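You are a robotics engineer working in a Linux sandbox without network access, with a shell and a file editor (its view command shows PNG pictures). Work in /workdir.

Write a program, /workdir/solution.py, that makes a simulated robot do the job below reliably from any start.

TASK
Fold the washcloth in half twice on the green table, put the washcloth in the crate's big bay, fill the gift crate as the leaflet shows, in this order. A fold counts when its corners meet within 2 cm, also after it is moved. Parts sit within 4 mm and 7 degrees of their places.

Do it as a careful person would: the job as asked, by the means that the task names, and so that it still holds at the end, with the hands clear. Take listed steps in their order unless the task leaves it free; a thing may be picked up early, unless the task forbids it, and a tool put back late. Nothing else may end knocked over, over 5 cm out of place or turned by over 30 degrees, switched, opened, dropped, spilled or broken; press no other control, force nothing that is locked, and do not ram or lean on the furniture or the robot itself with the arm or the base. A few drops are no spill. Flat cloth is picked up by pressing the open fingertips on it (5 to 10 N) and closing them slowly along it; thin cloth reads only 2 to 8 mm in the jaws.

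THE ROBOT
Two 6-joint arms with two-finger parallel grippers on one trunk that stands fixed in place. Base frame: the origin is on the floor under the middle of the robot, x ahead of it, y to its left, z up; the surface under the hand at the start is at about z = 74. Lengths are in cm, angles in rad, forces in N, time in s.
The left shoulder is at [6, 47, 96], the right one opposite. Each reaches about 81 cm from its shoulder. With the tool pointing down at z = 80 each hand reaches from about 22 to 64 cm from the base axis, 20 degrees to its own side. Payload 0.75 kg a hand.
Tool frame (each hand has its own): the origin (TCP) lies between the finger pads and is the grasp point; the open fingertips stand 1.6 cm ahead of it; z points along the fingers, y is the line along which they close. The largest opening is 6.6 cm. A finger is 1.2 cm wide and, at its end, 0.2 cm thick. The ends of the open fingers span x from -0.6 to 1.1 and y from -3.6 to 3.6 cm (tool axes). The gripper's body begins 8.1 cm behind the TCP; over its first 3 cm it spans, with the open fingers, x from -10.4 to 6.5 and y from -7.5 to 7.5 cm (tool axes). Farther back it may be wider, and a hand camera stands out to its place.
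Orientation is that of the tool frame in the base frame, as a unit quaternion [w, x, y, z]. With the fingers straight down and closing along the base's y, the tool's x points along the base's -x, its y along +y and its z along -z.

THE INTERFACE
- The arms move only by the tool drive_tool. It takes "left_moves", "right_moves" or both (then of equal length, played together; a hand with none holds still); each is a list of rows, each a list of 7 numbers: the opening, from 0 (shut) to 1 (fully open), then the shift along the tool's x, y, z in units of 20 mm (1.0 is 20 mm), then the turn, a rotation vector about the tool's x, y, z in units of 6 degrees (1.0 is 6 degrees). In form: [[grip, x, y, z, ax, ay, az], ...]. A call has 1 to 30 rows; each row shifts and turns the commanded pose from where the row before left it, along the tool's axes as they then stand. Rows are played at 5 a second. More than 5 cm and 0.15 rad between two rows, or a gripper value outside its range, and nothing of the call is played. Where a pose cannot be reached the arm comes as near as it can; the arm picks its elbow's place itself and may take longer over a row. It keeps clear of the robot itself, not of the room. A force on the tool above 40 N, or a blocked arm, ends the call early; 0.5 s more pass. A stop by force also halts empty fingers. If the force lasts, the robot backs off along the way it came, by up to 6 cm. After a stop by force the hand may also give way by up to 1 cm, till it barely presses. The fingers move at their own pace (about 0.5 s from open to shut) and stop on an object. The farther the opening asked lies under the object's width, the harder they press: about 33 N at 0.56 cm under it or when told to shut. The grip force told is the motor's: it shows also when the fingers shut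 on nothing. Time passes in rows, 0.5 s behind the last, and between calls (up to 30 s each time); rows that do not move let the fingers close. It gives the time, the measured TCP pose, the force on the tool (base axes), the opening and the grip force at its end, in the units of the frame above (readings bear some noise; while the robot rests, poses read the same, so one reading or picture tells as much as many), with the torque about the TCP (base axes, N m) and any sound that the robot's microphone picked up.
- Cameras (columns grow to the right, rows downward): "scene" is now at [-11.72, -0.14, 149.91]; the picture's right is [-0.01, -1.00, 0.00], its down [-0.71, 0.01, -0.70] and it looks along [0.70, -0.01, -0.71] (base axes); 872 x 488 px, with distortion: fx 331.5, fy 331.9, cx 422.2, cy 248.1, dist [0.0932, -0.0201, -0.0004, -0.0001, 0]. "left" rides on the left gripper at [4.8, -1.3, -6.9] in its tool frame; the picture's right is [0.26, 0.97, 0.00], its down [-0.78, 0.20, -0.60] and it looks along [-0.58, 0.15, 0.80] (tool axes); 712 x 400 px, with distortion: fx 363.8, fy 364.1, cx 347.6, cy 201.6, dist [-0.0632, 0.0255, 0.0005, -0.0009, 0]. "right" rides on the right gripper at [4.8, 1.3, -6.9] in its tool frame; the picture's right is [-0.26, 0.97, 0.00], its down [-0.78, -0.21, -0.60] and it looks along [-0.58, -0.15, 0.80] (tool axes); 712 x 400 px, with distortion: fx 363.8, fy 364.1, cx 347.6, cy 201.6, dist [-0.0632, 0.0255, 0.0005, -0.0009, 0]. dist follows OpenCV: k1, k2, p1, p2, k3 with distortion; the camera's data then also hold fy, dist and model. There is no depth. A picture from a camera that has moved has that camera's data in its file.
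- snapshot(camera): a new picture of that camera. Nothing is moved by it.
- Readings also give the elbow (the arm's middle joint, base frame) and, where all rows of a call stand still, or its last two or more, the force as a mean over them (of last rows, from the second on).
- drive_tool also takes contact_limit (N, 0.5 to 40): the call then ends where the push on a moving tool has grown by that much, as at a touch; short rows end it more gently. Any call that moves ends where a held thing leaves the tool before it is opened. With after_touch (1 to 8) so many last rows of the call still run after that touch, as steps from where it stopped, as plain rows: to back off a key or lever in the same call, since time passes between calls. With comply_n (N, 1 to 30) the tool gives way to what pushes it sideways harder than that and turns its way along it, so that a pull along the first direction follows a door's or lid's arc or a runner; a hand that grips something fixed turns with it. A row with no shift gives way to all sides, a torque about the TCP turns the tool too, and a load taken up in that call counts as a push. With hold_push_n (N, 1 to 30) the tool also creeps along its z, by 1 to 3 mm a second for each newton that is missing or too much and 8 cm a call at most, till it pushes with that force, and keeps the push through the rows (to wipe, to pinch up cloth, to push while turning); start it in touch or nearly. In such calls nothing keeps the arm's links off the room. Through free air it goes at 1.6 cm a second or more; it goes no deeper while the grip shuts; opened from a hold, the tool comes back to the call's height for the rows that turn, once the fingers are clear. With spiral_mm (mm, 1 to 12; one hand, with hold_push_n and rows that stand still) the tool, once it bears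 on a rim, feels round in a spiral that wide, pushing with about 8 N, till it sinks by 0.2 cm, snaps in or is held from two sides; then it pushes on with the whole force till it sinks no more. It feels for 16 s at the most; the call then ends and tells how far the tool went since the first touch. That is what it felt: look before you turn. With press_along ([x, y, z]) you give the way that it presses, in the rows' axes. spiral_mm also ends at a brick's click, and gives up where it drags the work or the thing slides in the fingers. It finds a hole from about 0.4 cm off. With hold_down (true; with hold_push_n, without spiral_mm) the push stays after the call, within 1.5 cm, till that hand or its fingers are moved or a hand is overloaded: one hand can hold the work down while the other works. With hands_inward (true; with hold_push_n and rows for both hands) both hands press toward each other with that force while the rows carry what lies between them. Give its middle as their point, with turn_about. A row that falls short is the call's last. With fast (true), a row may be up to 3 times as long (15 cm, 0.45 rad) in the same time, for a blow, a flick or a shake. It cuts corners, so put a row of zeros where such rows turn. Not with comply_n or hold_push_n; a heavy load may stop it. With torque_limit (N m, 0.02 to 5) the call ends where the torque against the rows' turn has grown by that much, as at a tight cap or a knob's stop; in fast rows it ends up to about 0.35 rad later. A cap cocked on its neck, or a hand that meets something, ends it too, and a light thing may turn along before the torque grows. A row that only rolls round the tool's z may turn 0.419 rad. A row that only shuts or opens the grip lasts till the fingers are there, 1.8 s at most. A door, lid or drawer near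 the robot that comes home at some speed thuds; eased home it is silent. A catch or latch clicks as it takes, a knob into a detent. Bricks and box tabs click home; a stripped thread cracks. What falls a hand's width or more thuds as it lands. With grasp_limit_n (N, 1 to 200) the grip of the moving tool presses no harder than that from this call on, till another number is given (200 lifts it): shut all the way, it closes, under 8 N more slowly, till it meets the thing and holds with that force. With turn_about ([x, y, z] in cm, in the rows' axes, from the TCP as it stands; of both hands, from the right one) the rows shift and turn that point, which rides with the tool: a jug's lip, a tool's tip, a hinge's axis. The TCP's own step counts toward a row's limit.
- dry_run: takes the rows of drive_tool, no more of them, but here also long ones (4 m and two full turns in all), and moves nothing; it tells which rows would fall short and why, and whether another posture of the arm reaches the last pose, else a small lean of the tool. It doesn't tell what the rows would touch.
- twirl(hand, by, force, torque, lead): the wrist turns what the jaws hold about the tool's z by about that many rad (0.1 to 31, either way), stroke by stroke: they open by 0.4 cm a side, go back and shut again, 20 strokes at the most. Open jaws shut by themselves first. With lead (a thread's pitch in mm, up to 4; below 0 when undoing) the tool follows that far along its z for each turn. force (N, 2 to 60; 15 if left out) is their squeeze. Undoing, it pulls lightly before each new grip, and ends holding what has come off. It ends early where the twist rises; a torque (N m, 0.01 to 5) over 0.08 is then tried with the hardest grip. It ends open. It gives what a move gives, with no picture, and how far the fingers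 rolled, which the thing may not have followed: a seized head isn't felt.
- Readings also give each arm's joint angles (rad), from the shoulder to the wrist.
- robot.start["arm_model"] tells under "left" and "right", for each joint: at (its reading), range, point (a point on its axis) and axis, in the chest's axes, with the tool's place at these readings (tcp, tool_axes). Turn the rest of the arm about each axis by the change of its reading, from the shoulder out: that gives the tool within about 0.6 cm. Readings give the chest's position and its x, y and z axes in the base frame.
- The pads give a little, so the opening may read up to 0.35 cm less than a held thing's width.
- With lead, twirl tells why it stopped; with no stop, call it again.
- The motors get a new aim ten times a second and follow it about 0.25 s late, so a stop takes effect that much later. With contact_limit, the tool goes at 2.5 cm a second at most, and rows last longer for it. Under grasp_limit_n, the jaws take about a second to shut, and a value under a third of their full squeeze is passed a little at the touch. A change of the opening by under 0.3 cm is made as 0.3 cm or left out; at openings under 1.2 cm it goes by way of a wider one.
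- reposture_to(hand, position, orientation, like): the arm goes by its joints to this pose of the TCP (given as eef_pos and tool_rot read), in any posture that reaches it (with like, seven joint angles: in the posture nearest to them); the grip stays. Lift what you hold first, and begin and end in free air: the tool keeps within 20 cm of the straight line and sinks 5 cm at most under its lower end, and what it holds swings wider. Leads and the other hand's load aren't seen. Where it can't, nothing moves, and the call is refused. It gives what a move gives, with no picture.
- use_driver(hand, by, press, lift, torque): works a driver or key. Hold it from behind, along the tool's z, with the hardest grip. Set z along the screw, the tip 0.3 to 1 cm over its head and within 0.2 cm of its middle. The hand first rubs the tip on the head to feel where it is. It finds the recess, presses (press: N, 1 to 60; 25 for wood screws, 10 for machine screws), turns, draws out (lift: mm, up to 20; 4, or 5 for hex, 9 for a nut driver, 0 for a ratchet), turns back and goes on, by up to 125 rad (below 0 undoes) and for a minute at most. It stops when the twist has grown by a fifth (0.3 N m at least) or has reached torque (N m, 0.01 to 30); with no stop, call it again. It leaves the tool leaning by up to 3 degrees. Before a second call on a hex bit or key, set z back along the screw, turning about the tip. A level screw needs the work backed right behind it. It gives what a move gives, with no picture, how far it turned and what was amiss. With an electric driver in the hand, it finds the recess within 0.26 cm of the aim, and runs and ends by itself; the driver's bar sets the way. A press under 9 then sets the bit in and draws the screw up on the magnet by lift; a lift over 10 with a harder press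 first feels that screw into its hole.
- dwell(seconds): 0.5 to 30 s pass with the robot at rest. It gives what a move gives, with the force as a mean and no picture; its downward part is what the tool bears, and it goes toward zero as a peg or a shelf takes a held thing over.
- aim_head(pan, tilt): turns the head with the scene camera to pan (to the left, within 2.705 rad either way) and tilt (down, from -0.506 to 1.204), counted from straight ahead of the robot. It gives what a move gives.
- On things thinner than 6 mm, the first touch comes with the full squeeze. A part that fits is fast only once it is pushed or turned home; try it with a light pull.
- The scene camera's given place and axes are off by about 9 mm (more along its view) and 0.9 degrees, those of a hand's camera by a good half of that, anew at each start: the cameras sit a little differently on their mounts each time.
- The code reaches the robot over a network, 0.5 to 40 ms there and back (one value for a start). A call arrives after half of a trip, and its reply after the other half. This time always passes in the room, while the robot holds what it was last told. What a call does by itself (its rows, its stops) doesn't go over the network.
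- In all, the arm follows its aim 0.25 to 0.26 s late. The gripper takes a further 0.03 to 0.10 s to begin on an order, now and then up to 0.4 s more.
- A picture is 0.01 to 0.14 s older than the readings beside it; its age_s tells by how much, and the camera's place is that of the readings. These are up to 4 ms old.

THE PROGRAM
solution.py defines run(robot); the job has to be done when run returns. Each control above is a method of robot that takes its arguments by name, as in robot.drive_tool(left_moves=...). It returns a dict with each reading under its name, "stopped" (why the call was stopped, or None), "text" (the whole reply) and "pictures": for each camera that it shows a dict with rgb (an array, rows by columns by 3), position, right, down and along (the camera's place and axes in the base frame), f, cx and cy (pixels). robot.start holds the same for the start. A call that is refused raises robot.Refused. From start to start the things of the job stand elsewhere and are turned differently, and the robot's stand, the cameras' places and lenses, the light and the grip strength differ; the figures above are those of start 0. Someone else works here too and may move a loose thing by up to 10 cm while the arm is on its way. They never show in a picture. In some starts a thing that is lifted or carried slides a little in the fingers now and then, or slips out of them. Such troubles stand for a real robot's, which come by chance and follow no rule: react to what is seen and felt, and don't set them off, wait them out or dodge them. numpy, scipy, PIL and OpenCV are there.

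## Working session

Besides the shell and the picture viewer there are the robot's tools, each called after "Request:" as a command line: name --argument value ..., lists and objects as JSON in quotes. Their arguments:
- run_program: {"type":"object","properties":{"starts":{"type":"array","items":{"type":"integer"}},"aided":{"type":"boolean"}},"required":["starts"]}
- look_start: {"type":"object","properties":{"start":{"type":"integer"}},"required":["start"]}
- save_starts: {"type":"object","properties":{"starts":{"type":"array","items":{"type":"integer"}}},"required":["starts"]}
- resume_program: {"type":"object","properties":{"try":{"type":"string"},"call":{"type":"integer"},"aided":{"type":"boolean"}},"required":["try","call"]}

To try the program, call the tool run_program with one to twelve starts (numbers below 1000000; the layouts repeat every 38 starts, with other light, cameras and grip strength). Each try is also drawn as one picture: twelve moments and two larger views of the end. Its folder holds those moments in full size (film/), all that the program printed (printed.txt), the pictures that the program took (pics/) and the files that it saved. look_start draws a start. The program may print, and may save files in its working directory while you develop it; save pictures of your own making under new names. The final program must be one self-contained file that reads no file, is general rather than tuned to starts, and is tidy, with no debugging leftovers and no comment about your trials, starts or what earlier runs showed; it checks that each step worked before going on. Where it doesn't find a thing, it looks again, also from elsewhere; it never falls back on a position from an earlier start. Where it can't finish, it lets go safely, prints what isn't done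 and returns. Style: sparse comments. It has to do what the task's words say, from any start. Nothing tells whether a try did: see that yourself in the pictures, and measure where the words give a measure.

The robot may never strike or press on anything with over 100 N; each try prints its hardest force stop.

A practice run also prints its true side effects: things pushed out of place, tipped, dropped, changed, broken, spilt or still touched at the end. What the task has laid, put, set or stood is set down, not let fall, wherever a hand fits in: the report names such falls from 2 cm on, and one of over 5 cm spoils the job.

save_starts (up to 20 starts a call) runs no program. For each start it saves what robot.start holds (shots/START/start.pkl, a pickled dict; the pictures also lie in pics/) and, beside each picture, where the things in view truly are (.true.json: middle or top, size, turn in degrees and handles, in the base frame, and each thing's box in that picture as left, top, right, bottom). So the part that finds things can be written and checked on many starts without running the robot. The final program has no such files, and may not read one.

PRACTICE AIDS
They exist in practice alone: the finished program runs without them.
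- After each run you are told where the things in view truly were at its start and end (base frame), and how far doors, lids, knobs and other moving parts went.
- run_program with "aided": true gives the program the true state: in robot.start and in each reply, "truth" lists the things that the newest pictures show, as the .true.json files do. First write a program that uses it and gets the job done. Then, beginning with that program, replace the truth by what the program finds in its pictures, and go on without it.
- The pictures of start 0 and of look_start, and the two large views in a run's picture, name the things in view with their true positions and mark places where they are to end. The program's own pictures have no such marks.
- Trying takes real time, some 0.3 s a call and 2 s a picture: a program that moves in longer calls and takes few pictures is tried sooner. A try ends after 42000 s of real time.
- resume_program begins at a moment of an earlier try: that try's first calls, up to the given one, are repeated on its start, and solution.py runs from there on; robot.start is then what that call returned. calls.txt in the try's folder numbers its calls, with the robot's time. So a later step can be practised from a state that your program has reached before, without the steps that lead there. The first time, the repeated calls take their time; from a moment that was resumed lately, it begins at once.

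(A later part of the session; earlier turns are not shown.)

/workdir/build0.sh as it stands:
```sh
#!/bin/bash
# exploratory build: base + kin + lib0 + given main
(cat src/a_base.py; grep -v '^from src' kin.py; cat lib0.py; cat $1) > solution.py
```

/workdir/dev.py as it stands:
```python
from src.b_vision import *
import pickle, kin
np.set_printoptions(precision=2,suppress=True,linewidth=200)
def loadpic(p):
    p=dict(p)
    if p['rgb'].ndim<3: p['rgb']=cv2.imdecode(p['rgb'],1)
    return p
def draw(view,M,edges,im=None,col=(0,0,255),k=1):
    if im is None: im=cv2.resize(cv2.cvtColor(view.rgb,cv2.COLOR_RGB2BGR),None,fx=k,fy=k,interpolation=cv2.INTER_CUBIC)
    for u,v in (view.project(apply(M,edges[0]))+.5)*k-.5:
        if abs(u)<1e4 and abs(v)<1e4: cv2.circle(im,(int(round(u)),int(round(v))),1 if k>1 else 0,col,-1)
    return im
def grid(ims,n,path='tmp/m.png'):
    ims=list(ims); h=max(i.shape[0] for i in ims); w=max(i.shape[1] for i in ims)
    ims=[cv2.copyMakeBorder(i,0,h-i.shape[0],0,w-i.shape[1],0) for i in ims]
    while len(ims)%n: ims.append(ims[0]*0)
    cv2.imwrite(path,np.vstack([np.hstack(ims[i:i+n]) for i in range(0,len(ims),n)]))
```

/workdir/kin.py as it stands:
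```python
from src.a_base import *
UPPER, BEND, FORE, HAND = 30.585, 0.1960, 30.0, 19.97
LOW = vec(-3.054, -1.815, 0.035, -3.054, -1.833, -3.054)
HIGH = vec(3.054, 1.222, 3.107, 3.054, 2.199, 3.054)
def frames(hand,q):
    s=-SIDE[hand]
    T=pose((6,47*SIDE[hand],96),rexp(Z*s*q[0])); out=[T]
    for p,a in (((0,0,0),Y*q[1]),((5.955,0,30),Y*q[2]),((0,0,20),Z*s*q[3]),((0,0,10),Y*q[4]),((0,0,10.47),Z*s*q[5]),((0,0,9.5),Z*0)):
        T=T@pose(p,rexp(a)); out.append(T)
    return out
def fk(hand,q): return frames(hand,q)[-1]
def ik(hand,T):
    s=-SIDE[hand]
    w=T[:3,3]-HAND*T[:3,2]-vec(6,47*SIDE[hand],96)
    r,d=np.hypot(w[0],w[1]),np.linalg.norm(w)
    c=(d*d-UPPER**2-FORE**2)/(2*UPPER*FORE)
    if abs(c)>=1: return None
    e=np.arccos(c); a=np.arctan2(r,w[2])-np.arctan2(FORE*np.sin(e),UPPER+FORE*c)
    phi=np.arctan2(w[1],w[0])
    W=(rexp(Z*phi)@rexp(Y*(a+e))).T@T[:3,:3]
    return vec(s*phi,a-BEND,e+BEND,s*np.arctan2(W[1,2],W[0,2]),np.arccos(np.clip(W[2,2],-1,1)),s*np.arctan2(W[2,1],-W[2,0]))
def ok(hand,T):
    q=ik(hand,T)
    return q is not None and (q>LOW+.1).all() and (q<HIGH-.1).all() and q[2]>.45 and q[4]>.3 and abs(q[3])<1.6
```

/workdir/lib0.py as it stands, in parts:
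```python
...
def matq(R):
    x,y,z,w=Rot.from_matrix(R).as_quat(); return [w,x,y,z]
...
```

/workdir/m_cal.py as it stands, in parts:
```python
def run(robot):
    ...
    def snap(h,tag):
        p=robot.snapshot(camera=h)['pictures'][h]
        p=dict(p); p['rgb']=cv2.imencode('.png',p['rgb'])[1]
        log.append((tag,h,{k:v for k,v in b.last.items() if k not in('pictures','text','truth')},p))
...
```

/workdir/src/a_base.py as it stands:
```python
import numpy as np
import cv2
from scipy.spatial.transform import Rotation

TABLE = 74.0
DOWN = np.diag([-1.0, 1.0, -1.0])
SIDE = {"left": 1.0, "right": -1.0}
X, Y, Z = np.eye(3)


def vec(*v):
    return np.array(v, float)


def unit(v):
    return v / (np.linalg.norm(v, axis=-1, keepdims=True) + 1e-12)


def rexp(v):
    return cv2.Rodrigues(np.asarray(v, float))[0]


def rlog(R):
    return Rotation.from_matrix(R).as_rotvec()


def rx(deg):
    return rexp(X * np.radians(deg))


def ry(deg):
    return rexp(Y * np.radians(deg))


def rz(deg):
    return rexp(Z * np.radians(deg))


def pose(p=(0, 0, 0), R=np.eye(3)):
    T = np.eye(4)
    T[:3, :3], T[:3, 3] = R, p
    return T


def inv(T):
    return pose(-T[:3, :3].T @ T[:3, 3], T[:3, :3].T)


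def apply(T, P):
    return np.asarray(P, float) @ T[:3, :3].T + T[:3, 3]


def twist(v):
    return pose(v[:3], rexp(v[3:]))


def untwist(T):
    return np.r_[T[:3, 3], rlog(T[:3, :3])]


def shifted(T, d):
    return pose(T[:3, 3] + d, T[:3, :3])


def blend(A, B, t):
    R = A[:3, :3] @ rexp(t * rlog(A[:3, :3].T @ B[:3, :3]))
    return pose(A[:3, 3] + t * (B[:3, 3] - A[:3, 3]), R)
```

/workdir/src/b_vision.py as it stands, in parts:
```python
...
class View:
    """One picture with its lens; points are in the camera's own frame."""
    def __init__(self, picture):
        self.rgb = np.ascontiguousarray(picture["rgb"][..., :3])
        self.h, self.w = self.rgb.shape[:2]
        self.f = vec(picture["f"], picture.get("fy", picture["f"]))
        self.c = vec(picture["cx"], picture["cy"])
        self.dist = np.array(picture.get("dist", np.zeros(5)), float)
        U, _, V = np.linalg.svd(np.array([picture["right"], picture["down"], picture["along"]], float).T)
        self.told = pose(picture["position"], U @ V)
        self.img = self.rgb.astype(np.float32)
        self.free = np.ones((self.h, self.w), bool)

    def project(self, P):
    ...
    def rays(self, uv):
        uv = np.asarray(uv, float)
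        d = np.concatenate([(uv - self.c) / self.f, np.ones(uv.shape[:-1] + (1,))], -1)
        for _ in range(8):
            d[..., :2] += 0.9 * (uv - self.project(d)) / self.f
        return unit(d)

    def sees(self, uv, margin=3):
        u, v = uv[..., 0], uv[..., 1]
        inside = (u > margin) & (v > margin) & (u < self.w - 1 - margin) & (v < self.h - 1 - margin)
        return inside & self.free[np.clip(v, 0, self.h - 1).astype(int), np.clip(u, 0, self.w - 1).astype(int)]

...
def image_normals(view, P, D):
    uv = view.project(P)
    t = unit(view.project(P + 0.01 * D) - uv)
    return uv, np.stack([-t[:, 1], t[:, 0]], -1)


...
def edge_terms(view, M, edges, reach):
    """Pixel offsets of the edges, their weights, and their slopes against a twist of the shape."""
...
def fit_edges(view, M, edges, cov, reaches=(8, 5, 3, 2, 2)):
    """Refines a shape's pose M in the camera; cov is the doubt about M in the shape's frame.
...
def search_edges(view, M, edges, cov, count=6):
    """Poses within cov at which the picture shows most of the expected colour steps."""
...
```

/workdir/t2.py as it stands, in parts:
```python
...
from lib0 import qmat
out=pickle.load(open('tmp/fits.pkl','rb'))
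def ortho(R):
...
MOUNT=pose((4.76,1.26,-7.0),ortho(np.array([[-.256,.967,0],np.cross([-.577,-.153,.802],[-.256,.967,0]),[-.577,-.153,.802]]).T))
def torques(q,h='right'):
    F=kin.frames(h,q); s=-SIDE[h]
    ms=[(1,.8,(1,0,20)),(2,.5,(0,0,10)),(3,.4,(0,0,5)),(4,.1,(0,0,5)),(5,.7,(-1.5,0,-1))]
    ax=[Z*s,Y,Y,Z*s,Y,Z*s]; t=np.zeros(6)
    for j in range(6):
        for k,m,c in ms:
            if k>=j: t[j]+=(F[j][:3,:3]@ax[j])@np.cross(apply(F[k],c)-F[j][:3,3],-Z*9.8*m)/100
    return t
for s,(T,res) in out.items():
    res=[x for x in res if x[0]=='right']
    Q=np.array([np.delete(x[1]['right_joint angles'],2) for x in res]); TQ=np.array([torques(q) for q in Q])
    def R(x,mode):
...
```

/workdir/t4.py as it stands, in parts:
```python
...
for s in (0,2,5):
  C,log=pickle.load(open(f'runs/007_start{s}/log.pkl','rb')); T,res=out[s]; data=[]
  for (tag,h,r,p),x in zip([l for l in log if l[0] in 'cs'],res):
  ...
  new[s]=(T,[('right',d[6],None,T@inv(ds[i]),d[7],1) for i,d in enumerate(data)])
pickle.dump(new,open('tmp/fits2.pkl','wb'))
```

```bash
cd /workdir; sed -i 's/self.c = vec(picture\["cx"\], picture\["cy"\])/self.c = vec(picture["cx"], picture["cy"]) - 0.5/' src/b_vision.py; python3 t4.py; cat > t5.py <<'EOF'
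from dev import *
from scipy.optimize import least_squares
exec(open('t2.py').read().split('for s,(T,res)')[0].replace('fits.pkl','fits2.pkl'))
def fkerr(q,E):
    T=pose((6,-47,96))@twist(E[0])@pose(R=rexp(Z*q[0]))
    for i,(p,a) in enumerate((((0,0,0),Y*q[1]),((5.955,0,30),Y*q[2]),((0,0,20),Z*q[3]),((0,0,10),Y*q[4]),((0,0,10.47),Z*q[5]))):
        T=T@pose(p)@twist(E[i+1])@pose(R=rexp(a))
    return T@pose((0,0,9.5))
for s,(T,res) in out.items():
    Q=np.array([np.delete(x[1]['right_joint angles'],2) for x in res]); TQ=np.array([torques(q) for q in Q])
    dQ=np.sign(np.diff(Q,axis=0,prepend=Q[:1]))
    def R(x,mode):
        o=[]
        for (h,r,told,cam,info,sh),q,t,dq in zip(res,Q,TQ,dQ):
            d=x[:6].copy(); E=np.zeros((6,6))
            if 'k' in mode: d+=x[12:18]*t
            if 'b' in mode: d+=x[18:24]*np.tanh(t/.02)
            if 'g' in mode: d+=x[24:30]*np.sin(q)+x[30:36]*np.cos(q)
            if '2' in mode: d+=x[78:84]*np.sin(2*q)+x[84:90]*np.cos(2*q)
            if 'd' in mode: d+=x[36:42]*dq
            if 'T' in mode: E[0]=x[42:48]
            if 'L' in mode: E[1:,:3]=x[48:78].reshape(5,6)[:,:3]
            if 'A' in mode: E[1:,3:]=x[48:78].reshape(5,6)[:,3:]
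            c=fkerr(q+d,E)@MOUNT@twist(x[6:12])
            o.append(untwist(inv(c)@cam))
        return np.array(o)
    sg=np.r_[[.05]*6,[.5]*3,[.01]*3,[.05]*6,[.02]*6,[.02]*12,[.02]*6,[.5]*3+[.02]*3,([.2]*3+[.01]*3)*5,[.02]*12]
    for mode in ('T','TLA','Tk','Tb','Tg','Td','T2','Tkbd','Tkg','Tkg2','Tkbdg2','TkbdgLA2'):
        def F(x): return np.r_[(R(x,mode)/np.array([.03]*3+[.001]*3)).ravel(),x/sg]
        x=np.zeros(90)
        for it in range(2):
            r0=F(x); J=np.array([(F(x+np.eye(90)[i]*1e-5)-r0)/1e-5 for i in range(90)]).T; x-=np.linalg.lstsq(J,r0,rcond=None)[0]
        e=R(x,mode)
        print(s,mode.ljust(9),'rms mm',10*e[:,:3].std(0),np.degrees(e[:,3:].std(0)),'cost',int((F(x)**2).sum()))
    print('  off',np.degrees(x[:6]),'k',np.degrees(x[12:18]),'\n  b',np.degrees(x[18:24]),'d',np.degrees(x[36:42]),'\n  g',np.degrees(x[24:36]),'\n  2',np.degrees(x[78:90]),'T',x[42:45],np.degrees(x[45:48]))
EOF
python3 t5.py
```

```text
0 rms0 0.191 rms 0.117 [-0.1   0.05  0.14 -0.24  0.12  0.16]
2 rms0 0.141 rms 0.13 [-0.03  0.01  0.1  -0.25  0.12  0.06]
5 rms0 0.185 rms 0.119 [-0.05 -0.    0.1  -0.27  0.15  0.15]
0 T         rms mm [0.71 1.1  0.65] [0.27 0.26 0.25] cost 2392
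0 TLA       rms mm [0.67 0.97 0.53] [0.26 0.23 0.25] cost 2097
0 Tk        rms mm [0.72 1.08 0.65] [0.24 0.21 0.24] cost 2045
0 Tb        rms mm [0.76 1.1  0.67] [0.25 0.21 0.25] cost 2139
0 Tg        rms mm [0.63 1.   0.6 ] [0.23 0.17 0.21] cost 1671
0 Td        rms mm [0.62 1.01 0.67] [0.25 0.22 0.21] cost 1882
0 T2        rms mm [0.68 1.07 0.65] [0.23 0.19 0.25] cost 1923
0 Tkbd      rms mm [0.67 1.   0.65] [0.24 0.19 0.2 ] cost 1719
0 Tkg       rms mm [0.62 1.02 0.58] [0.23 0.17 0.19] cost 1577
0 Tkg2      rms mm [0.61 1.01 0.58] [0.23 0.15 0.19] cost 1510
0 Tkbdg2    rms mm [0.58 0.96 0.59] [0.21 0.14 0.18] cost 1328
0 TkbdgLA2  rms mm [0.64 0.87 0.55] [0.19 0.13 0.16] cost 1182
  off [ 0.55  0.66  0.08 -0.69  1.57  0.12] k [ 0.   -0.24  0.31 -0.03  1.29  8.36] 
  b [-0.    0.1   0.01 -0.08 -0.18 -0.06] d [-0.04 -0.03 -0.01 -0.12 -0.05 -0.14] 
  g [ 0.94 -0.02 -1.75  3.04  0.53 -0.11 -0.83 -0.43  0.12  0.06 -0.91 -0.26] 
  2 [-0.28  0.65  0.27 -1.69  0.75 -0.04  0.72 -0.   -0.57 -0.94  0.36  0.14] T [0.58 0.2  0.22] [-0.25  0.87  0.09]
2 T         rms mm [0.62 0.54 0.43] [0.14 0.21 0.15] cost 997
2 TLA       rms mm [0.53 0.44 0.38] [0.13 0.19 0.15] cost 854
2 Tk        rms mm [0.6  0.55 0.44] [0.13 0.15 0.14] cost 787
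2 Tb        rms mm [0.64 0.56 0.44] [0.13 0.16 0.14] cost 829
2 Tg        rms mm [0.54 0.5  0.42] [0.13 0.16 0.17] cost 838
2 Td        rms mm [0.61 0.53 0.38] [0.14 0.18 0.12] cost 822
2 T2        rms mm [0.55 0.51 0.42] [0.13 0.16 0.18] cost 866
2 Tkbd      rms mm [0.6  0.53 0.4 ] [0.13 0.15 0.12] cost 711
2 Tkg       rms mm [0.54 0.44 0.4 ] [0.13 0.14 0.12] cost 659
2 Tkg2      rms mm [0.54 0.43 0.42] [0.13 0.13 0.12] cost 623
2 Tkbdg2    rms mm [0.56 0.42 0.41] [0.12 0.13 0.11] cost 590
2 TkbdgLA2  rms mm [0.52 0.43 0.35] [0.11 0.12 0.1 ] cost 486
  off [ 0.26 -0.87  1.2   0.9  -0.47  1.9 ] k [-0.    0.21 -0.49  0.24  1.72  3.84] 
  b [ 0.   -0.13  0.19 -0.08 -0.05  0.08] d [-0.02  0.01 -0.01 -0.07 -0.06 -0.06] 
  g [-0.21 -1.25 -0.08  0.28  0.11  0.01 -0.58  0.34  0.48  0.15  0.08 -0.16] 
  2 [ 0.07 -0.04 -0.28 -0.17 -0.31 -0.01  0.1  -0.2   0.01 -0.13  0.11  0.11] T [-0.27 -0.04  0.08] [-0.04 -0.04  0.04]
5 T         rms mm [0.35 0.32 0.19] [0.07 0.08 0.05] cost 206
5 TLA       rms mm [0.32 0.28 0.18] [0.06 0.08 0.05] cost 177
5 Tk        rms mm [0.35 0.33 0.19] [0.07 0.08 0.05] cost 201
5 Tb        rms mm [0.36 0.33 0.19] [0.07 0.08 0.05] cost 203
5 Tg        rms mm [0.33 0.31 0.19] [0.07 0.07 0.05] cost 187
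5 Td        rms mm [0.35 0.31 0.18] [0.07 0.07 0.05] cost 194
5 T2        rms mm [0.33 0.31 0.19] [0.07 0.07 0.06] cost 188
5 Tkbd      rms mm [0.34 0.31 0.18] [0.07 0.07 0.05] cost 188
5 Tkg       rms mm [0.32 0.31 0.19] [0.07 0.07 0.05] cost 182
5 Tkg2      rms mm [0.33 0.3  0.19] [0.07 0.06 0.05] cost 172
5 Tkbdg2    rms mm [0.33 0.3  0.18] [0.06 0.06 0.05] cost 162
5 TkbdgLA2  rms mm [0.3  0.28 0.16] [0.06 0.05 0.04] cost 139
  off [-0.36 -0.08  1.12  1.47 -0.53 -4.03] k [-0.   -0.09 -0.14 -0.08 -0.13 -0.28] 
  b [-0.   -0.01  0.18 -0.02  0.    0.03] d [ 0.01  0.02  0.   -0.   -0.01 -0.04] 
  g [ 0.05 -0.39 -0.   -0.17 -0.06  0.03 -0.11  0.02  0.74  0.18 -0.36 -0.06] 
  2 [-0.06  0.31 -0.17 -0.03  0.3   0.    0.02 -0.02  0.08  0.04  0.04  0.04] T [ 0.2  -0.14 -0.  ] [ 0.11  0.13 -0.06]
```

```bash
cd /workdir; cat > t6.py <<'EOF'
exec(open('t5.py').read().split('    for mode in (')[0]+'''
    if s!=0: continue
    mode='T'
    def F(x): return np.r_[(R(x,mode)/np.array([.03]*3+[.001]*3)).ravel(),x/sg]
    x=np.zeros(90)
    for it in range(2):
        r0=F(x); J=np.array([(F(x+np.eye(90)[i]*1e-5)-r0)/1e-5 for i in range(90)]).T; x-=np.linalg.lstsq(J,r0,rcond=None)[0]
    e=R(x,mode)
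    for i in np.argsort(Q[:,3]):
        q=Q[i]
        c=kin.fk('right',q)@MOUNT
        Jq=np.array([untwist(inv(c)@kin.fk('right',q+np.eye(6)[a]*1e-4)@MOUNT)/1e-4 for a in range(6)]).T
        print(i,q,np.degrees(np.linalg.solve(Jq,e[i])),TQ[i,3:],dQ[i,3:].astype(int))
''')
EOF
python3 t6.py
```

```text
10 [ 1.07 -0.2   2.35 -0.52  0.78  1.52] [ 0.24 -0.08  0.1  -0.1   0.11  0.44] [0.28 0.09 0.01] [-1 -1 -1]
23 [ 0.71 -0.26  2.36 -0.45  0.99 -0.3 ] [ 0.2   0.21 -0.5   0.21  0.69 -0.22] [ 0.18  0.09 -0.04] [-1 -1  1]
9 [ 1.06 -0.28  2.33 -0.44  0.79  1.68] [-0.55 -0.11 -0.17  1.21  0.3  -0.76] [0.27 0.15 0.03] [-1 -1  1]
22 [ 0.7   0.5   0.91 -0.39  2.02 -1.54] [ 0.11  0.4  -0.66 -0.14  0.38  0.2 ] [ 0.14 -0.18  0.03] [-1  1 -1]
4 [ 0.57 -0.15  1.72 -0.34  1.63 -1.57] [ 0.28  0.02 -0.01  0.07  0.23  0.58] [ 0.13 -0.04  0.01] [-1  1 -1]
0 [ 0.72  0.61  1.1  -0.31  2.   -0.06] [-0.07  0.03 -0.06  0.01  0.14  0.07] [ 0.2  -0.28 -0.03] [0 0 0]
13 [ 0.82  0.46  1.38 -0.29  1.75 -0.83] [-0.26 -0.49  0.31 -0.01 -0.17 -0.35] [ 0.12 -0.24  0.01] [-1  1  1]
21 [ 0.94  0.2   1.65 -0.22  1.51  1.68] [ 0.04  0.3  -0.31  0.05  0.05 -0.63] [ 0.24 -0.16 -0.02] [-1 -1  1]
24 [ 0.67  0.45  1.41 -0.19  1.69  0.02] [ 0.07 -0.39  0.67 -0.32 -0.5  -0.04] [ 0.13 -0.18 -0.02] [1 1 1]
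17 [ 0.53  0.39  1.46 -0.15  1.64 -1.24] [ 0.07  0.25 -0.49 -0.    0.31  0.31] [ 0.01 -0.21  0.03] [-1  1 -1]
27 [ 0.57  0.09  1.46 -0.13  1.88 -0.47] [ 0.23  0.23 -0.27 -0.07  0.11  0.39] [ 0.04 -0.11  0.  ] [-1  1 -1]
26 [ 0.83  0.31  1.23 -0.12  1.83  1.23] [ 0.04  0.   -0.01 -0.4  -0.17 -0.46] [ 0.18 -0.13 -0.03] [-1  1  1]
3 [ 0.96 -0.56  2.17 -0.12  1.3   1.33] [ 0.03  0.27 -0.13  0.11  0.03  0.02] [0.18 0.18 0.02] [-1 -1  1]
12 [ 0.34 -0.01  1.61 -0.02  1.65 -1.57] [-0.23  0.21 -0.24  0.18  0.14  0.07] [-0.09 -0.08  0.01] [-1  1 -1]
2 [ 0.46  0.35  1.42 -0.02  1.81  0.38] [ 0.19  0.19 -0.32 -0.15  0.06 -0.4 ] [ 0.05 -0.21 -0.02] [-1  1  1]
20 [ 0.45  0.45  1.28 -0.02  1.9  -0.4 ] [ 0.   -0.57  0.76 -0.07 -0.83 -0.11] [-0.03 -0.25  0.02] [-1  1  1]
1 [ 0.44 -0.07  1.87 -0.    1.4  -1.26] [ 0.03  0.1  -0.13 -0.29  0.21  0.17] [-0.09 -0.01  0.01] [ 1 -1 -1]
6 [0.7  0.09 1.49 0.1  1.61 1.61] [-0.09 -0.07  0.21 -0.17 -0.23 -0.25] [ 0.03 -0.04 -0.01] [-1  1  1]
25 [-0.07 -0.13  1.88  0.1   1.27 -2.24] [ 0.1  -0.18  0.33 -0.25 -0.29  0.6 ] [-0.15  0.02 -0.02] [ 1 -1 -1]
16 [0.51 0.35 1.35 0.15 1.62 1.19] [ 0.02  0.11 -0.2  -0.02  0.14 -0.33] [-0.01 -0.09 -0.01] [-1  1  1]
15 [-0.04 -0.53  2.43  0.22  1.1  -1.36] [-0.35  0.63 -0.26  0.41  0.16 -0.51] [-0.22  0.11 -0.01] [-1 -1  1]
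19 [ 0.17 -0.44  2.39  0.25  0.97 -1.21] [-0.35  0.07  0.03  0.27  0.16 -0.79] [-0.21  0.17 -0.01] [-1 -1  1]
5 [ 0.11 -0.62  2.31  0.25  1.25 -0.64] [-0.04  0.34 -0.15 -0.14  0.25 -0.26] [-0.22  0.21  0.01] [ 1 -1  1]
14 [-0.07  0.29  1.7   0.27  1.52 -1.9 ] [ 0.19 -0.21  0.22 -0.13 -0.36  0.25] [-0.25 -0.28  0.03] [ 1 -1 -1]
18 [-0.23 -0.12  1.93  0.27  1.36 -2.52] [-0.25  0.    0.13  0.05 -0.15 -0.09] [-0.23 -0.1  -0.02] [ 1 -1 -1]
7 [-0.07 -0.11  1.91  0.28  1.51 -1.05] [-0.02 -0.14  0.04  0.21 -0.19  0.37] [-0.27 -0.07  0.03] [ 1 -1 -1]
11 [0.06 0.01 1.82 0.31 1.44 0.37] [ 0.19 -0.36  0.61  0.05 -0.7   0.08] [-0.17  0.    0.02] [ 1  1 -1]
8 [0.04 0.18 1.44 0.36 1.78 0.67] [-0.19  0.13  0.03  0.23 -0.01 -0.65] [-0.19 -0.09  0.01] [1 1 1]
```

```bash
cd /workdir
cat > t7.py <<'EOF'
from dev import *
from scipy.optimize import least_squares
def ortho(R):
    U,_,V=np.linalg.svd(R); return U@V
def mount(h):
    s=-SIDE[h]; r=unit(vec(-.256*s,.967,0)); a=unit(vec(-.577,-.153*s,.802))
    return pose((4.76,1.26*s,-7.0),ortho(np.array([r,np.cross(a,r),a]).T))
if __name__=='__main__':
    C,log=pickle.load(open('runs/007_start0/log.pkl','rb'))
    f=[e for e in log if e[0]=='f' and e[1]=='right']
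    v=View(loadpic(f[0][3])); M=mount('right')@twist([.17,0,.1,.005,-.009,-.008])
    def tri(obs,s):
        A=np.zeros((3,3));b=np.zeros(3)
        for w,uv in obs:
            d=M[:3,:3]@v.rays(vec(*uv)); o=M[:3,3]-s*Y*w/2; N=np.eye(3)-np.outer(d,d); A+=N;b+=N@o
        return np.linalg.solve(A,b)
    print('N A',tri([(6.6,(223,161)),(2.21,(296,142)),(.39,(329,134))],-1))
    print('N B',tri([(6.6,(238,188)),(2.21,(309,172)),(.39,(339,166))],-1))
    print('P A',tri([(6.6,(463,101)),(2.21,(378,123)),(.39,(344,131))],1))
    print('N hole',tri([(6.6,(207,219)),(2.21,(289,201)),(.39,(324,195))],-1))
    print('P cyl inner corner',tri([(2.21,(444,217)),(.39,(346,235)),(0,(314,241))],1))
    print('P cyl outer corner',tri([(2.21,(650,161)),(.39,(542,184)),(0,(510,190))],1))
    print('N knee',tri([(6.6,(45,295)),(2.21,(174,270)),(.39,(231,259))],-1))
    ims=[cv2.resize((255*(cv2.cvtColor(loadpic(e[3])['rgb'],cv2.COLOR_RGB2BGR)/255.)**.55).astype(np.uint8)[y:y+130,x:x+170],None,fx=3,fy=3,interpolation=cv2.INTER_CUBIC) for e,x,y in ((f[0],140,120),(f[0],410,70),(f[3],260,100))]
    grid(ims,3)
EOF
python3 t7.py
```

```text
N A [ 0.67 -0.06  1.86]
N B [-0.34 -0.05  1.89]
P A [ 0.69 -0.03  1.85]
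N hole [-0.01 -0.27  0.13]
P cyl inner corner [ 2.63  0.59 -4.56]
P cyl outer corner [ 2.66  2.3  -4.41]
N knee [ 1.71 -0.79 -3.54]
```

View /workdir/tmp/m.png

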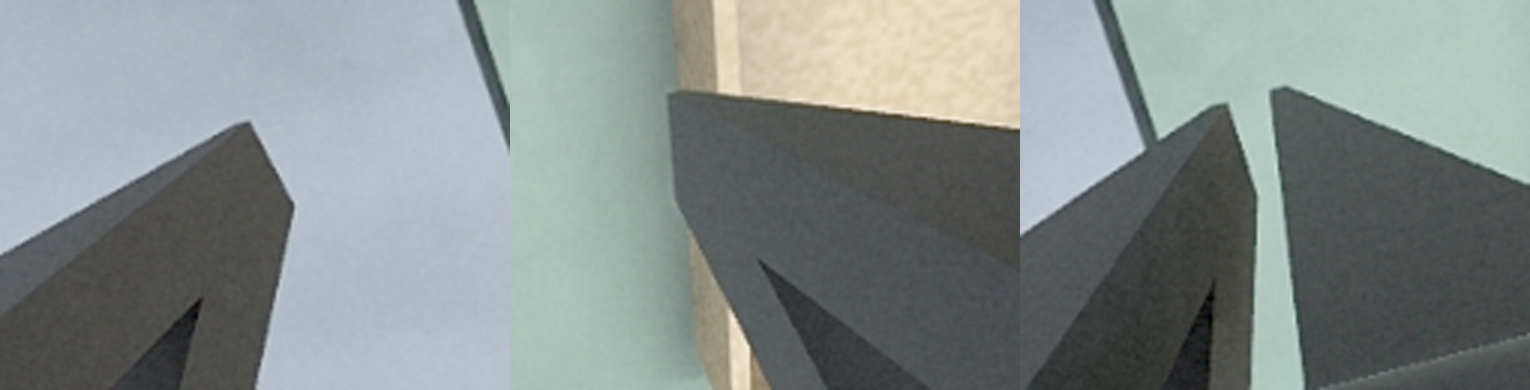

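```bash
cd /workdir; cat > t8.py <<'EOF'
from dev import *
from t7 import mount
from scipy.optimize import least_squares
C,log=pickle.load(open('runs/007_start0/log.pkl','rb'))
f=[e for e in log if e[0]=='f' and e[1]=='right']
v=View(loadpic(f[0][3])); M=mount('right')@twist([.17,0,.1,.005,-.009,-.008])
def plane(w,s,a,b):
    n=unit(np.cross(*(M[:3,:3]@v.rays(vec(*u)) for u in(a,b)))); o=M[:3,3]-s*Y*w/2
    d=n@o
    return np.r_[n*[1,s,1],d]
def at(pl,z):
    pl=np.array(pl); xy=np.linalg.lstsq(pl[:,:2],pl[:,3]-pl[:,2]*z,rcond=None)[0]; return np.r_[xy,z]
near=[plane(6.6,-1,(219,161),(140,205)),plane(6.6,1,(468,100),(712,128)),plane(2.21,1,(382,121),(578,178)),plane(.39,-1,(326,134),(130,268))]
far=[plane(6.6,-1,(238,188),(195,398)),plane(6.6,1,(466,137),(607,398)),plane(2.21,-1,(309,172),(288,398))]
L=np.array([[at(near,1.8),at(near,-2.2)],[[.68,.03,1.86],[-.34,.03,1.88]],[at(far,1.8),at(far,-4)]]); print(L)
def edges(L,w):
    P=[];D=[];S=[];I=[]
    for s in(-1,1):
        for i,(a,b) in enumerate(L):
            t=np.linspace(.2,.8,8) if i==1 else np.linspace(.03,1,30)
            P.append((a+t[:,None]*(b-a)+Y*w/2)*[1,s,1]); D.append(np.tile(unit(b-a)*[1,s,1],(len(t),1))); S.append(np.full((len(t),3),60.*s*(1,-1,-1)[i])); I+= [(s,i,x) for x in t]
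    return np.vstack(P),np.vstack(D),np.vstack(S),np.array(I)
pics=[]
for s in range(40):
    d=pickle.load(open(f'shots/{s}/start.pkl','rb'))
    for h in SIDE: pics.append(((s,h),d[h+'_grip_width'],d['pictures'][h]))
for s in (0,2,5):
    for e in pickle.load(open(f'runs/007_start{s}/log.pkl','rb'))[1]:
        if e[0]=='f' and e[2][e[1]+'_grip_width']>2: pics.append(((s,e[1]),e[2][e[1]+'_grip_width'],loadpic(e[3])))
mounts={}
for it in range(3):
    data=[];ims=[]
    for key,w,p in pics:
        v=View(p); h=key[1]; e=edges(L,w); I=e[3]; e=e[:3]
        v.img=np.minimum(v.img,255)
        M0=inv(mount(h)); A=inv(M0); Ad=np.zeros((6,6)); R=A[:3,:3]; Ad[:3,:3]=Ad[3:,3:]=R; Ad[:3,3:]=np.cross(A[:3,3],R.T).T
        cov=Ad@np.diag([.35]*3+[.007]*3)**2@Ad.T
        if w<6:
            keep=~((I[:,0]==-SIDE[h])&((I[:,1]>0)|(I[:,2]>.7))) if w<4 else np.ones(len(I),bool)
            e=[a[keep] for a in e]; I=I[keep]
        if key in mounts and (it or w<6): c=[inv(mounts[key])]
        else: c=search_edges(v,M0,e,cov)
        Mx,info,sh=max((fit_edges(v,m,e,cov,(8,5,3,3)) for m in c),key=lambda r:r[2])
        if w>6: mounts[key]=inv(Mx)
        o,cl,J=edge_terms(v,Mx,e,3); uv,n=image_normals(v,apply(Mx,e[0]),e[1]@Mx[:3,:3].T)
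        m=(cl>.7)&v.sees(uv)&(np.abs(o)<(2.5 if it==0 else 1))
        if len(ims)<4: ims.append(draw(v,Mx,e))
        v.img=v.rgb=None
        data.append((key,w,v,I[m],(uv+o[:,None]*n)[m],n[m],sh))
    keys=list(mounts)
    def res(L,M,d):
        key,w,v,I,uv,n,_=d; i=I[:,1].astype(int)
        P=L[i,0]+I[:,2:3]*(L[i,1]-L[i,0])+Y*w/2; P[:,1]*=I[:,0]
        return ((v.project(apply(inv(M),P))-uv)*n).sum(1)
    for gn in range(4):
        N=18+6*len(keys); H=np.zeros((N,N)); g=np.zeros(N); rr=[]
        H[:18,:18]+=np.eye(18)/.3**2
        for k,key in enumerate(keys):
            sl=slice(18+6*k,24+6*k); W=np.diag(1/vec(.3,.3,.3,.006,.006,.006)**2); H[sl,sl]+=W; g[sl]-=W@untwist(inv(mount(key[1]))@mounts[key])
        for d in data:
            k=keys.index(d[0]); M=mounts[d[0]]; r=res(L,M,d); rr.append(r)
            J=np.array([(res(L+1e-4*np.eye(18)[a].reshape(L.shape),M,d)-r) for a in range(18)]+[res(L,M@twist(np.eye(6)[a]*1e-4),d)-r for a in range(6)]).T/1e-4
            ix=np.r_[:18,18+6*k:24+6*k]; w=1/(1+(r/.4)**2)/.4**2
            H[np.ix_(ix,ix)]+=(J*w[:,None]).T@J; g[ix]-=J.T@(w*r)
        x=np.linalg.solve(H,g); L=L+x[:18].reshape(L.shape)
        for k,key in enumerate(keys): mounts[key]=mounts[key]@twist(x[18+6*k:24+6*k])
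    E=np.array([untwist(inv(mount(k[1]))@mounts[k]) for k in keys])
    print('rms',np.concatenate(rr).std(),'share',np.percentile([d[-1] for d in data],[0,10,50]),'mount sd',E[:,:3].std(0),np.degrees(E[:,3:].std(0)),'mean',E[:,:3].mean(0),np.degrees(E[:,3:].mean(0)))
print(np.round(L,3).tolist())
for s in (0,2,5):
    e=untwist(inv(mount('right'))@mounts[(s,'right')]); print(s,e[:3],np.degrees(e[3:]))
grid(ims[:2],2)
EOF
python3 t8.py
```

```text
[[[ 0.72  0.11  1.8 ]
  [ 1.52  1.89 -2.2 ]]

 [[ 0.68  0.03  1.86]
  [-0.34  0.03  1.88]]

 [[-0.18 -0.06  1.8 ]
  [-2.84  0.86 -4.  ]]]
rms 7.0264825493548 share [0.02 0.07 0.11] mount sd [0.53 0.64 0.4 ] [0.31 0.15 0.26] mean [-0.12  0.01  0.  ] [-0.   -0.04 -0.03]
rms 1.0520279483311634 share [0.01 0.04 0.08] mount sd [0.52 0.6  0.39] [0.33 0.15 0.26] mean [-0.12  0.01  0.01] [ 0.   -0.04  0.  ]
rms 0.8052301582504384 share [0.01 0.04 0.09] mount sd [0.5  0.58 0.38] [0.28 0.15 0.23] mean [-0.11  0.01  0.01] [-0.   -0.04 -0.01]
[[[0.838, -0.702, 2.904], [1.588, 0.284, -0.428]], [[0.349, -0.159, 1.713], [-0.251, -0.169, 1.673]], [[0.614, -0.375, 2.387], [-2.345, 0.644, -3.531]]]
0 [-0.23  0.43  0.6 ] [-0.1   0.01  0.4 ]
2 [0.97 0.58 0.3 ] [-0.23 -0.08 -0.08]
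5 [-0.08 -0.44  0.28] [ 0.07  0.11 -0.01]
```

```bash
cd /workdir; sed -i 's/60\.\*s\*(1,-1,-1)/60.*s*(-1,1,1)/' t8.py; python3 t8.py
```

```text
[[[ 0.72  0.11  1.8 ]
  [ 1.52  1.89 -2.2 ]]

 [[ 0.68  0.03  1.86]
  [-0.34  0.03  1.88]]

 [[-0.18 -0.06  1.8 ]
  [-2.84  0.86 -4.  ]]]
rms 0.1947368702786837 share [0.51 0.78 0.83] mount sd [0.35 0.31 0.56] [0.32 0.4  0.35] mean [ 0.03 -0.    0.  ] [-0.01 -0.01  0.04]
rms 0.1471876231980942 share [0.54 0.9  0.95] mount sd [0.35 0.32 0.56] [0.31 0.41 0.35] mean [ 0.03 -0.   -0.  ] [-0.02 -0.01  0.04]
rms 0.12561650664229343 share [0.62 0.78 0.81] mount sd [0.35 0.31 0.56] [0.3  0.39 0.34] mean [ 0.03 -0.    0.  ] [-0.01 -0.01  0.04]
[[[1.304, 1.147, -0.661], [1.562, 1.689, -1.929]], [[0.379, -0.014, 1.516], [-1.017, -0.021, 1.457]], [[0.801, -0.262, 4.072], [-1.839, 0.464, -3.308]]]
0 [ 0.23  0.06 -0.29] [ 0.31 -0.83 -0.16]
2 [-0.24  0.58 -0.32] [ 0.32 -0.12 -0.  ]
5 [0.03 0.19 0.91] [-0.1  -0.11  0.  ]
```

```bash
cd /workdir; python3 - <<'EOF'
s=open('t8.py').read()
s=s.replace("    E=np.array([untwist","""    def cut(l,ax,vals): return [l[0]+(l[1]-l[0])*(v-l[0][ax])/(l[1][ax]-l[0][ax]) for v in vals]
    L=np.array([cut(L[0],2,(1.45,-2.2)),cut(L[1],0,(.48,-.48)),cut(L[2],2,(1.45,-3.6))])
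    E=np.array([untwist""").replace("range(3):\n    data","range(4):\n    data").replace("vec(.3,.3,.3,.006,.006,.006)","vec(.33,.33,.55,.006,.006,.006)").replace("[.35]*3+[.007]*3","[.35,.35,.6]+[.007]*3")
s+="pickle.dump(mounts,open('tmp/mounts.pkl','wb'))\n"
open('t8.py','w').write(s)
EOF
python3 t8.py | tail -6
cat > m_fr.py <<'EOF'
def run(robot):
    rng=np.random.default_rng(2); log=[]; txt=[]
    cmd={}
    for h in SIDE:
        cmd[h]=pose((35,25*SIDE[h],100),DOWN)
        r=robot.reposture_to(hand=h,position=list(cmd[h][:3,3]),orientation=matq(DOWN))
        txt.append(r['text'])
    def rows(A,Bp,n):
        out=[]
        for i in range(n):
            d=untwist(inv(blend(A,Bp,i/n))@blend(A,Bp,(i+1)/n)); out.append([1.]+list(map(float,d[:3]/2))+list(map(float,d[3:]/np.radians(6))))
        return out
    def go(T,tag):
        n=int(max(max(np.linalg.norm(T[h][:3,3]-cmd[h][:3,3])/3.5,np.linalg.norm(rlog(T[h][:3,:3].T@cmd[h][:3,:3]))/.12) for h in T))+1
        r=robot.drive_tool(**{h+'_moves':rows(cmd[h],T[h],n) for h in T}); cmd.update(T)
        log.append((tag,{h:ik(h,cmd[h]) for h in SIDE},{k:v for k,v in r.items() if k not in('pictures','text','truth')}))
    for k in range(14):
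        T={}
        for h in SIDE:
            while 1:
                t=pose((rng.uniform(25,62),SIDE[h]*rng.uniform(20,50),rng.uniform(92,102)),rz(rng.uniform(-60,60))@ry(rng.uniform(-35,10))@rx(rng.uniform(-20,20))@DOWN)
                if all(ok(h,blend(cmd[h],t,u)) for u in np.linspace(0,1,12)) and ik(h,t)[2]>.6: break
            T[h]=t
        go(T,'big')
        q={h:ik(h,T[h]) for h in SIDE}; sg=rng.choice([-1,1],6)
        for a in (.04,.045,.05,-.0,-.005,-.01):
            go({h:fk(h,q[h]+a*sg) for h in SIDE},a)
    pickle.dump((log,txt),open('log.pkl','wb'))
EOF
./build0.sh m_fr.py
```

```text
rms 0.1275537575023766 share [0.85 0.91 0.96] mount sd [0.36 0.31 0.61] [0.31 0.31 0.33] mean [ 0.01 -0.   -0.  ] [-0.02  0.03  0.  ]
rms 0.13307658212328596 share [0.85 0.92 0.96] mount sd [0.36 0.31 0.61] [0.31 0.31 0.33] mean [ 0.01 -0.   -0.  ] [-0.02  0.03  0.  ]
[[[0.877, 0.244, 1.45], [1.62, 1.802, -2.2]], [[0.48, -0.017, 1.523], [-0.48, -0.012, 1.487]], [[-0.139, -0.005, 1.45], [-1.956, 0.496, -3.6]]]
0 [ 0.23  0.06 -0.27] [ 0.3  -0.88 -0.16]
2 [-0.23  0.57 -0.31] [ 0.32 -0.16 -0.  ]
5 [0.04 0.18 0.92] [-0.11 -0.16  0.  ]
```

Request:
run_program --starts '[0,5]'

```text
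start 0: the program ran to its end; ended at 106 s after 100 calls; force stops 0; side effects: none; picture: runs/008_start0/film.png
truly, at the start (base frame, cm): washcloth middle [48.6, 6.9, 74.4], its own corners [[33.4, 21.1, 74.3], [34.1, -8.1, 74.3], [63.3, -7.2, 74.4], [63.1, 21.8, 74.3]], 98% lying open; green table top [65.5, -3.0, 74.0], turned -90.0 degrees; crate's big bay top [38.3, -23.3, 74.6], turned -90.0 degrees; long divider middle [42.2, 31.2, 76.5], turned -108.0 degrees; short divider middle [38.9, 35.6, 76.5], turned -108.0 degrees; short divider middle [34.6, 37.0, 76.5], turned -108.0 degrees; gift card middle [33.6, 26.4, 77.2], turned -108.0 degrees; bath oil bottle middle [68.2, -17.7, 78.9], turned -158.0 degrees; bath foam bottle middle [60.2, -37.6, 78.9], turned 52.0 degrees; bath salt jar middle [54.5, -25.8, 77.7], turned -105.0 degrees; body scrub jar middle [79.8, -38.2, 77.7], turned 30.0 degrees; body butter jar middle [56.4, -52.3, 77.2], turned 41.0 degrees; clay mask jar middle [55.2, -18.2, 77.2], turned -180.0 degrees; lane divider middle [61.0, -80.5, 76.9], turned -90.0 degrees; lane divider middle [61.0, -85.5, 76.9], turned -90.0 degrees; divider rack middle [37.9, 32.6, 74.7], turned -108.0 degrees
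truly, at the end (base frame, cm): washcloth middle [48.6, 6.9, 74.4], its own corners [[33.4, 21.1, 74.3], [34.1, -8.1, 74.3], [63.3, -7.2, 74.4], [63.1, 21.8, 74.3]], 98% lying open; green table top [65.5, -3.0, 74.0], turned -90.0 degrees; crate's big bay top [38.3, -23.3, 74.6], turned -90.0 degrees; long divider middle [42.2, 31.2, 76.5], turned -108.0 degrees; short divider middle [38.9, 35.6, 76.5], turned -108.0 degrees; short divider middle [34.6, 37.0, 76.5], turned -108.0 degrees; gift card middle [33.6, 26.4, 77.2], turned -108.0 degrees; bath oil bottle middle [68.2, -17.7, 78.9], turned -158.0 degrees; bath foam bottle middle [60.2, -37.6, 78.9], turned 52.0 degrees; bath salt jar middle [54.5, -25.8, 77.7], turned -105.0 degrees; body scrub jar middle [79.8, -38.2, 77.7], turned 30.0 degrees; body butter jar middle [56.4, -52.3, 77.2], turned 41.0 degrees; clay mask jar middle [55.2, -18.2, 77.2], turned -180.0 degrees; divider rack middle [37.9, 32.6, 74.7], turned -108.0 degrees; gift crate middle [38.0, -30.0, 76.6], turned -90.0 degrees

start 5: the program ran to its end; ended at 104 s after 100 calls; force stops 0; side effects: none; picture: runs/008_start5/film.png
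truly, at the start (base frame, cm): washcloth middle [46.5, 0.1, 74.4], its own corners [[31.6, 14.8, 74.3], [31.6, -14.6, 74.3], [60.8, -14.4, 74.4], [61.4, 14.6, 74.3]], 99% lying open; green table top [65.5, -8.0, 74.0], turned -90.0 degrees; crate's big bay top [38.3, -28.3, 74.6], turned -90.0 degrees; long divider middle [40.1, 31.7, 76.5], turned -64.0 degrees; short divider middle [34.6, 32.6, 76.5], turned -64.0 degrees; short divider middle [30.6, 30.7, 76.5], turned -64.0 degrees; gift card middle [37.2, 22.3, 77.2], turned -64.0 degrees; bath oil bottle middle [67.8, -32.3, 78.9], turned -82.0 degrees; bath foam bottle middle [69.7, -42.9, 78.9], turned 36.0 degrees; bath salt jar middle [53.9, -19.5, 77.7], turned -65.0 degrees; body scrub jar middle [54.1, -43.2, 77.7], turned 61.0 degrees; body butter jar middle [64.9, -18.2, 77.2], turned -180.0 degrees; clay mask jar middle [53.9, -28.8, 77.2], turned -22.0 degrees; divider rack middle [36.0, 29.8, 74.7], turned -64.0 degrees; gift crate middle [38.0, -35.0, 76.6], turned -90.0 degrees
truly, at the end (base frame, cm): washcloth middle [46.5, 0.1, 74.4], its own corners [[31.6, 14.8, 74.3], [31.6, -14.6, 74.3], [60.8, -14.4, 74.4], [61.4, 14.6, 74.3]], 99% lying open; green table top [65.5, -8.0, 74.0], turned -90.0 degrees; crate's big bay top [38.3, -28.3, 74.6], turned -90.0 degrees; long divider middle [40.1, 31.7, 76.5], turned -64.0 degrees; short divider middle [34.6, 32.6, 76.5], turned -64.0 degrees; short divider middle [30.6, 30.7, 76.5], turned -64.0 degrees; gift card middle [37.2, 22.3, 77.2], turned -64.0 degrees; bath oil bottle middle [67.8, -32.3, 78.9], turned -82.0 degrees; bath foam bottle middle [69.7, -42.9, 78.9], turned 36.0 degrees; bath salt jar middle [53.9, -19.5, 77.7],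 turned -65.0 degrees; body scrub jar middle [54.1, -43.2, 77.7], turned 61.0 degrees; body butter jar middle [64.9, -18.2, 77.2], turned -180.0 degrees; clay mask jar middle [53.9, -28.8, 77.2], turned -22.0 degrees; divider rack middle [36.0, 29.8, 74.7], turned -64.0 degrees; gift crate middle [38.0, -35.0, 76.6], turned -90.0 degrees; gift leaflet middle [81.0, 2.7, 87.3], turned -92.0 degrees
```

```bash
cd /workdir
cat > t9.py <<'EOF'
from dev import *
for s in (0,5):
    log,txt=pickle.load(open(f'runs/008_start{s}/log.pkl','rb'))
    if s==0: print([l for l in txt[0].split('\n') if 'right' not in l][:12])
    for h in SIDE:
        C=np.array([l[1][h] for l in log]); Q=np.array([np.delete(l[2][h+'_joint angles'],2) for l in log])
        E=(C-Q)*1000
        up=[];dn=[];qq=[]
        for k in range(14):
            i=7*k; sg=np.sign(C[i+1]-C[i]); a=E[i+1:i+4].mean(0); b=E[i+4:i+7].mean(0)
            up.append(np.where(sg>0,a,b)); dn.append(np.where(sg>0,b,a)); qq.append(Q[i])
        up=np.array(up);dn=np.array(dn);qq=np.array(qq)
        print(s,h,'half band',((up-dn)/2).mean(0),((up-dn)/2).std(0),'\n    centre',((up+dn)/2).mean(0),((up+dn)/2).std(0))
        if s==0 and h=='right':
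            for k in np.argsort(qq[:,1]): print(qq[k],np.round((up[k]-dn[k])/2),np.round((up[k]+dn[k])/2))
            print(np.round(np.c_[np.diff(C,axis=0)*1000,E[1:]][6:20]))
EOF
python3 t9.py
```

```text
['time: 1.5', 'left_eef_pos: [35.04, 24.9, 99.07]', 'left_tool_rot: [-0.01, 0.0, 1.0, 0.007]', 'left_wrist_force: [4.1, -1.9, 0.7]', 'left_torque: [0.11, 0.09, -0.02]', 'left_grip_width: 6.6', 'left_grip_force: 0.1', 'left_joint angles: [0.649, 0.059, 0.0, 1.73, 0.002, 1.377, 0.648]', 'left_elbow: [12.19, 42.3, 125.58]', 'chest position: [0.01, -0.01, 96.01]', 'chest axes: [[1.0, 0.0, 0.0], [0.0, 1.0, 0.0], [0.0, 0.0, 1.0]]', 'head pan, tilt: [-0.016, 0.796]']
0 left half band [ 2.7  12.27  7.76  3.33  4.54  2.69] [1.6  4.   4.68 0.97 2.08 1.64] 
    centre [ -0.84 -14.23  -6.59  -0.59  -2.8   -1.91] [3.31 7.66 5.2  2.63 2.77 3.14]
0 right half band [1.98 9.75 6.63 2.99 4.56 3.4 ] [1.21 3.65 1.9  0.83 2.07 1.78] 
    centre [  1.86 -15.92  -4.87  -1.11  -3.56   3.4 ] [2.07 5.86 3.52 2.68 3.25 3.19]
[ 0.18 -0.68  2.48 -0.35  1.09  1.15] [-0.  4.  6.  2.  9.  3.] [ 5. -6. -4. -6. -3.  8.]
[ 0.32 -0.41  2.34  0.34  1.02 -0.12] [3. 3. 6. 2. 4. 6.] [ 7. -9. -4.  2. -8.  7.]
[ 0.55 -0.2   2.25 -0.17  0.98  0.01] [2. 8. 7. 4. 6. 6.] [ 2. -4. -8. -1. -7.  5.]
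[ 0.26 -0.04  1.93 -0.44  1.52  1.42] [3. 9. 8. 3. 3. 2.] [  2. -13.  -7.  -3.   1.   6.]
[ 0.39 -0.    1.91  0.18  1.57 -0.64] [3. 7. 7. 4. 4. 3.] [ -1. -16.   2.   1.  -7.  -3.]
[ 0.93  0.08  1.89 -0.31  1.2   0.74] [3. 9. 5. 2. 6. 5.] [  1. -11. -13.  -1.   3.   0.]
[-0.05  0.13  1.64  0.09  1.53  0.18] [-0. 10.  9.  3.  2.  2.] [  2. -18.  -3.   1.  -4.   2.]
[ 0.04  0.15  1.89 -0.18  0.64 -0.22] [ 1. 13.  7.  2.  5.  4.] [  1. -19.  -2.  -5.  -8.   9.]
[-0.01  0.16  1.61  0.02  1.51  0.37] [ 2. 11.  8.  2.  3.  4.] [  1. -17.  -7.  -0.  -0.   3.]
[0.18 0.17 1.57 0.1  1.49 0.31] [ 4. 10.  6.  5.  4.  4.] [  2. -20.  -3.   1.  -5.   3.]
[ 0.09  0.22  1.75 -0.22  0.97  0.93] [ 3. 13.  7.  3.  3.  1.] [  2. -23.  -4.  -3.  -1.   3.]
[0.38 0.25 1.71 0.13 1.1  1.37] [ 1. 12.  5.  3.  8.  1.] [  2. -20.  -4.  -2.  -5.   2.]
[ 0.73  0.48  1.36 -0.29  1.41  1.42] [ 1. 11.  2.  3.  2.  5.] [ -1. -22.  -3.  -4.  -4.   3.]
[ 0.29  0.75  0.78  0.3   1.44 -0.12] [ 1. 18. 11.  4.  7.  3.] [  1. -22. -10.   3.  -2.   1.]
[[-930.   73. -300.  352.  330. -386.    2.    2.  -26.    6.    9.    2.]
 [  40.   40.   40.  -40.  -40.  -40.    4.   -7.    2.   -5.   -2.    4.]
 [   5.    5.    5.   -5.   -5.   -5.    3.   -7.    3.   -3.   -3.   -1.]
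 [   5.    5.    5.   -5.   -5.   -5.    3.   -4.    1.   -1.   -3.   -4.]
 [ -50.  -50.  -50.   50.   50.   50.   -3.  -28.  -14.    6.    2.    7.]
 [  -5.   -5.   -5.    5.    5.    5.   -3.  -28.  -15.    2.    3.    5.]
 [  -5.   -5.   -5.    5.    5.    5.    1.  -29.  -14.   -2.    3.    8.]
 [ 200.   11.  -21.   70.  -34.  -76.    1.  -11.  -15.    3.   -3.   -1.]
 [ -40.   40.  -40.  -40.  -40.   40.   -1.   -9.  -12.   -2.   -8.    7.]
 [  -5.    5.   -5.   -5.   -5.    5.   -2.  -11.   -6.   -4.  -11.    9.]
 [  -5.    5.   -5.   -5.   -5.    5.   -2.  -10.   -8.   -4.   -9.    5.]
 [  50.  -50.   50.   50.   50.  -50.    6.  -27.   -0.    3.    2.    1.]
 [   5.   -5.    5.    5.    5.   -5.    6.  -32.    5.    6.   -1.   -4.]
 [   5.   -5.    5.    5.    5.   -5.    4.  -33.    7.    9.   -2.   -2.]]
5 left half band [ 2.26 10.68  6.3   3.29  4.68  2.76] [1.   3.84 1.82 1.35 1.69 1.32] 
    centre [ -0.61 -15.23  -6.22   0.01  -1.01  -1.58] [1.97 6.15 3.9  3.37 2.53 3.15]
5 right half band [ 1.65 11.36  7.35  3.81  4.48  2.13] [0.98 3.97 2.79 1.03 2.63 1.49] 
    centre [  0.73 -15.12  -4.66  -0.1   -4.14   2.41] [1.96 6.04 2.8  2.51 3.09 2.46]
```

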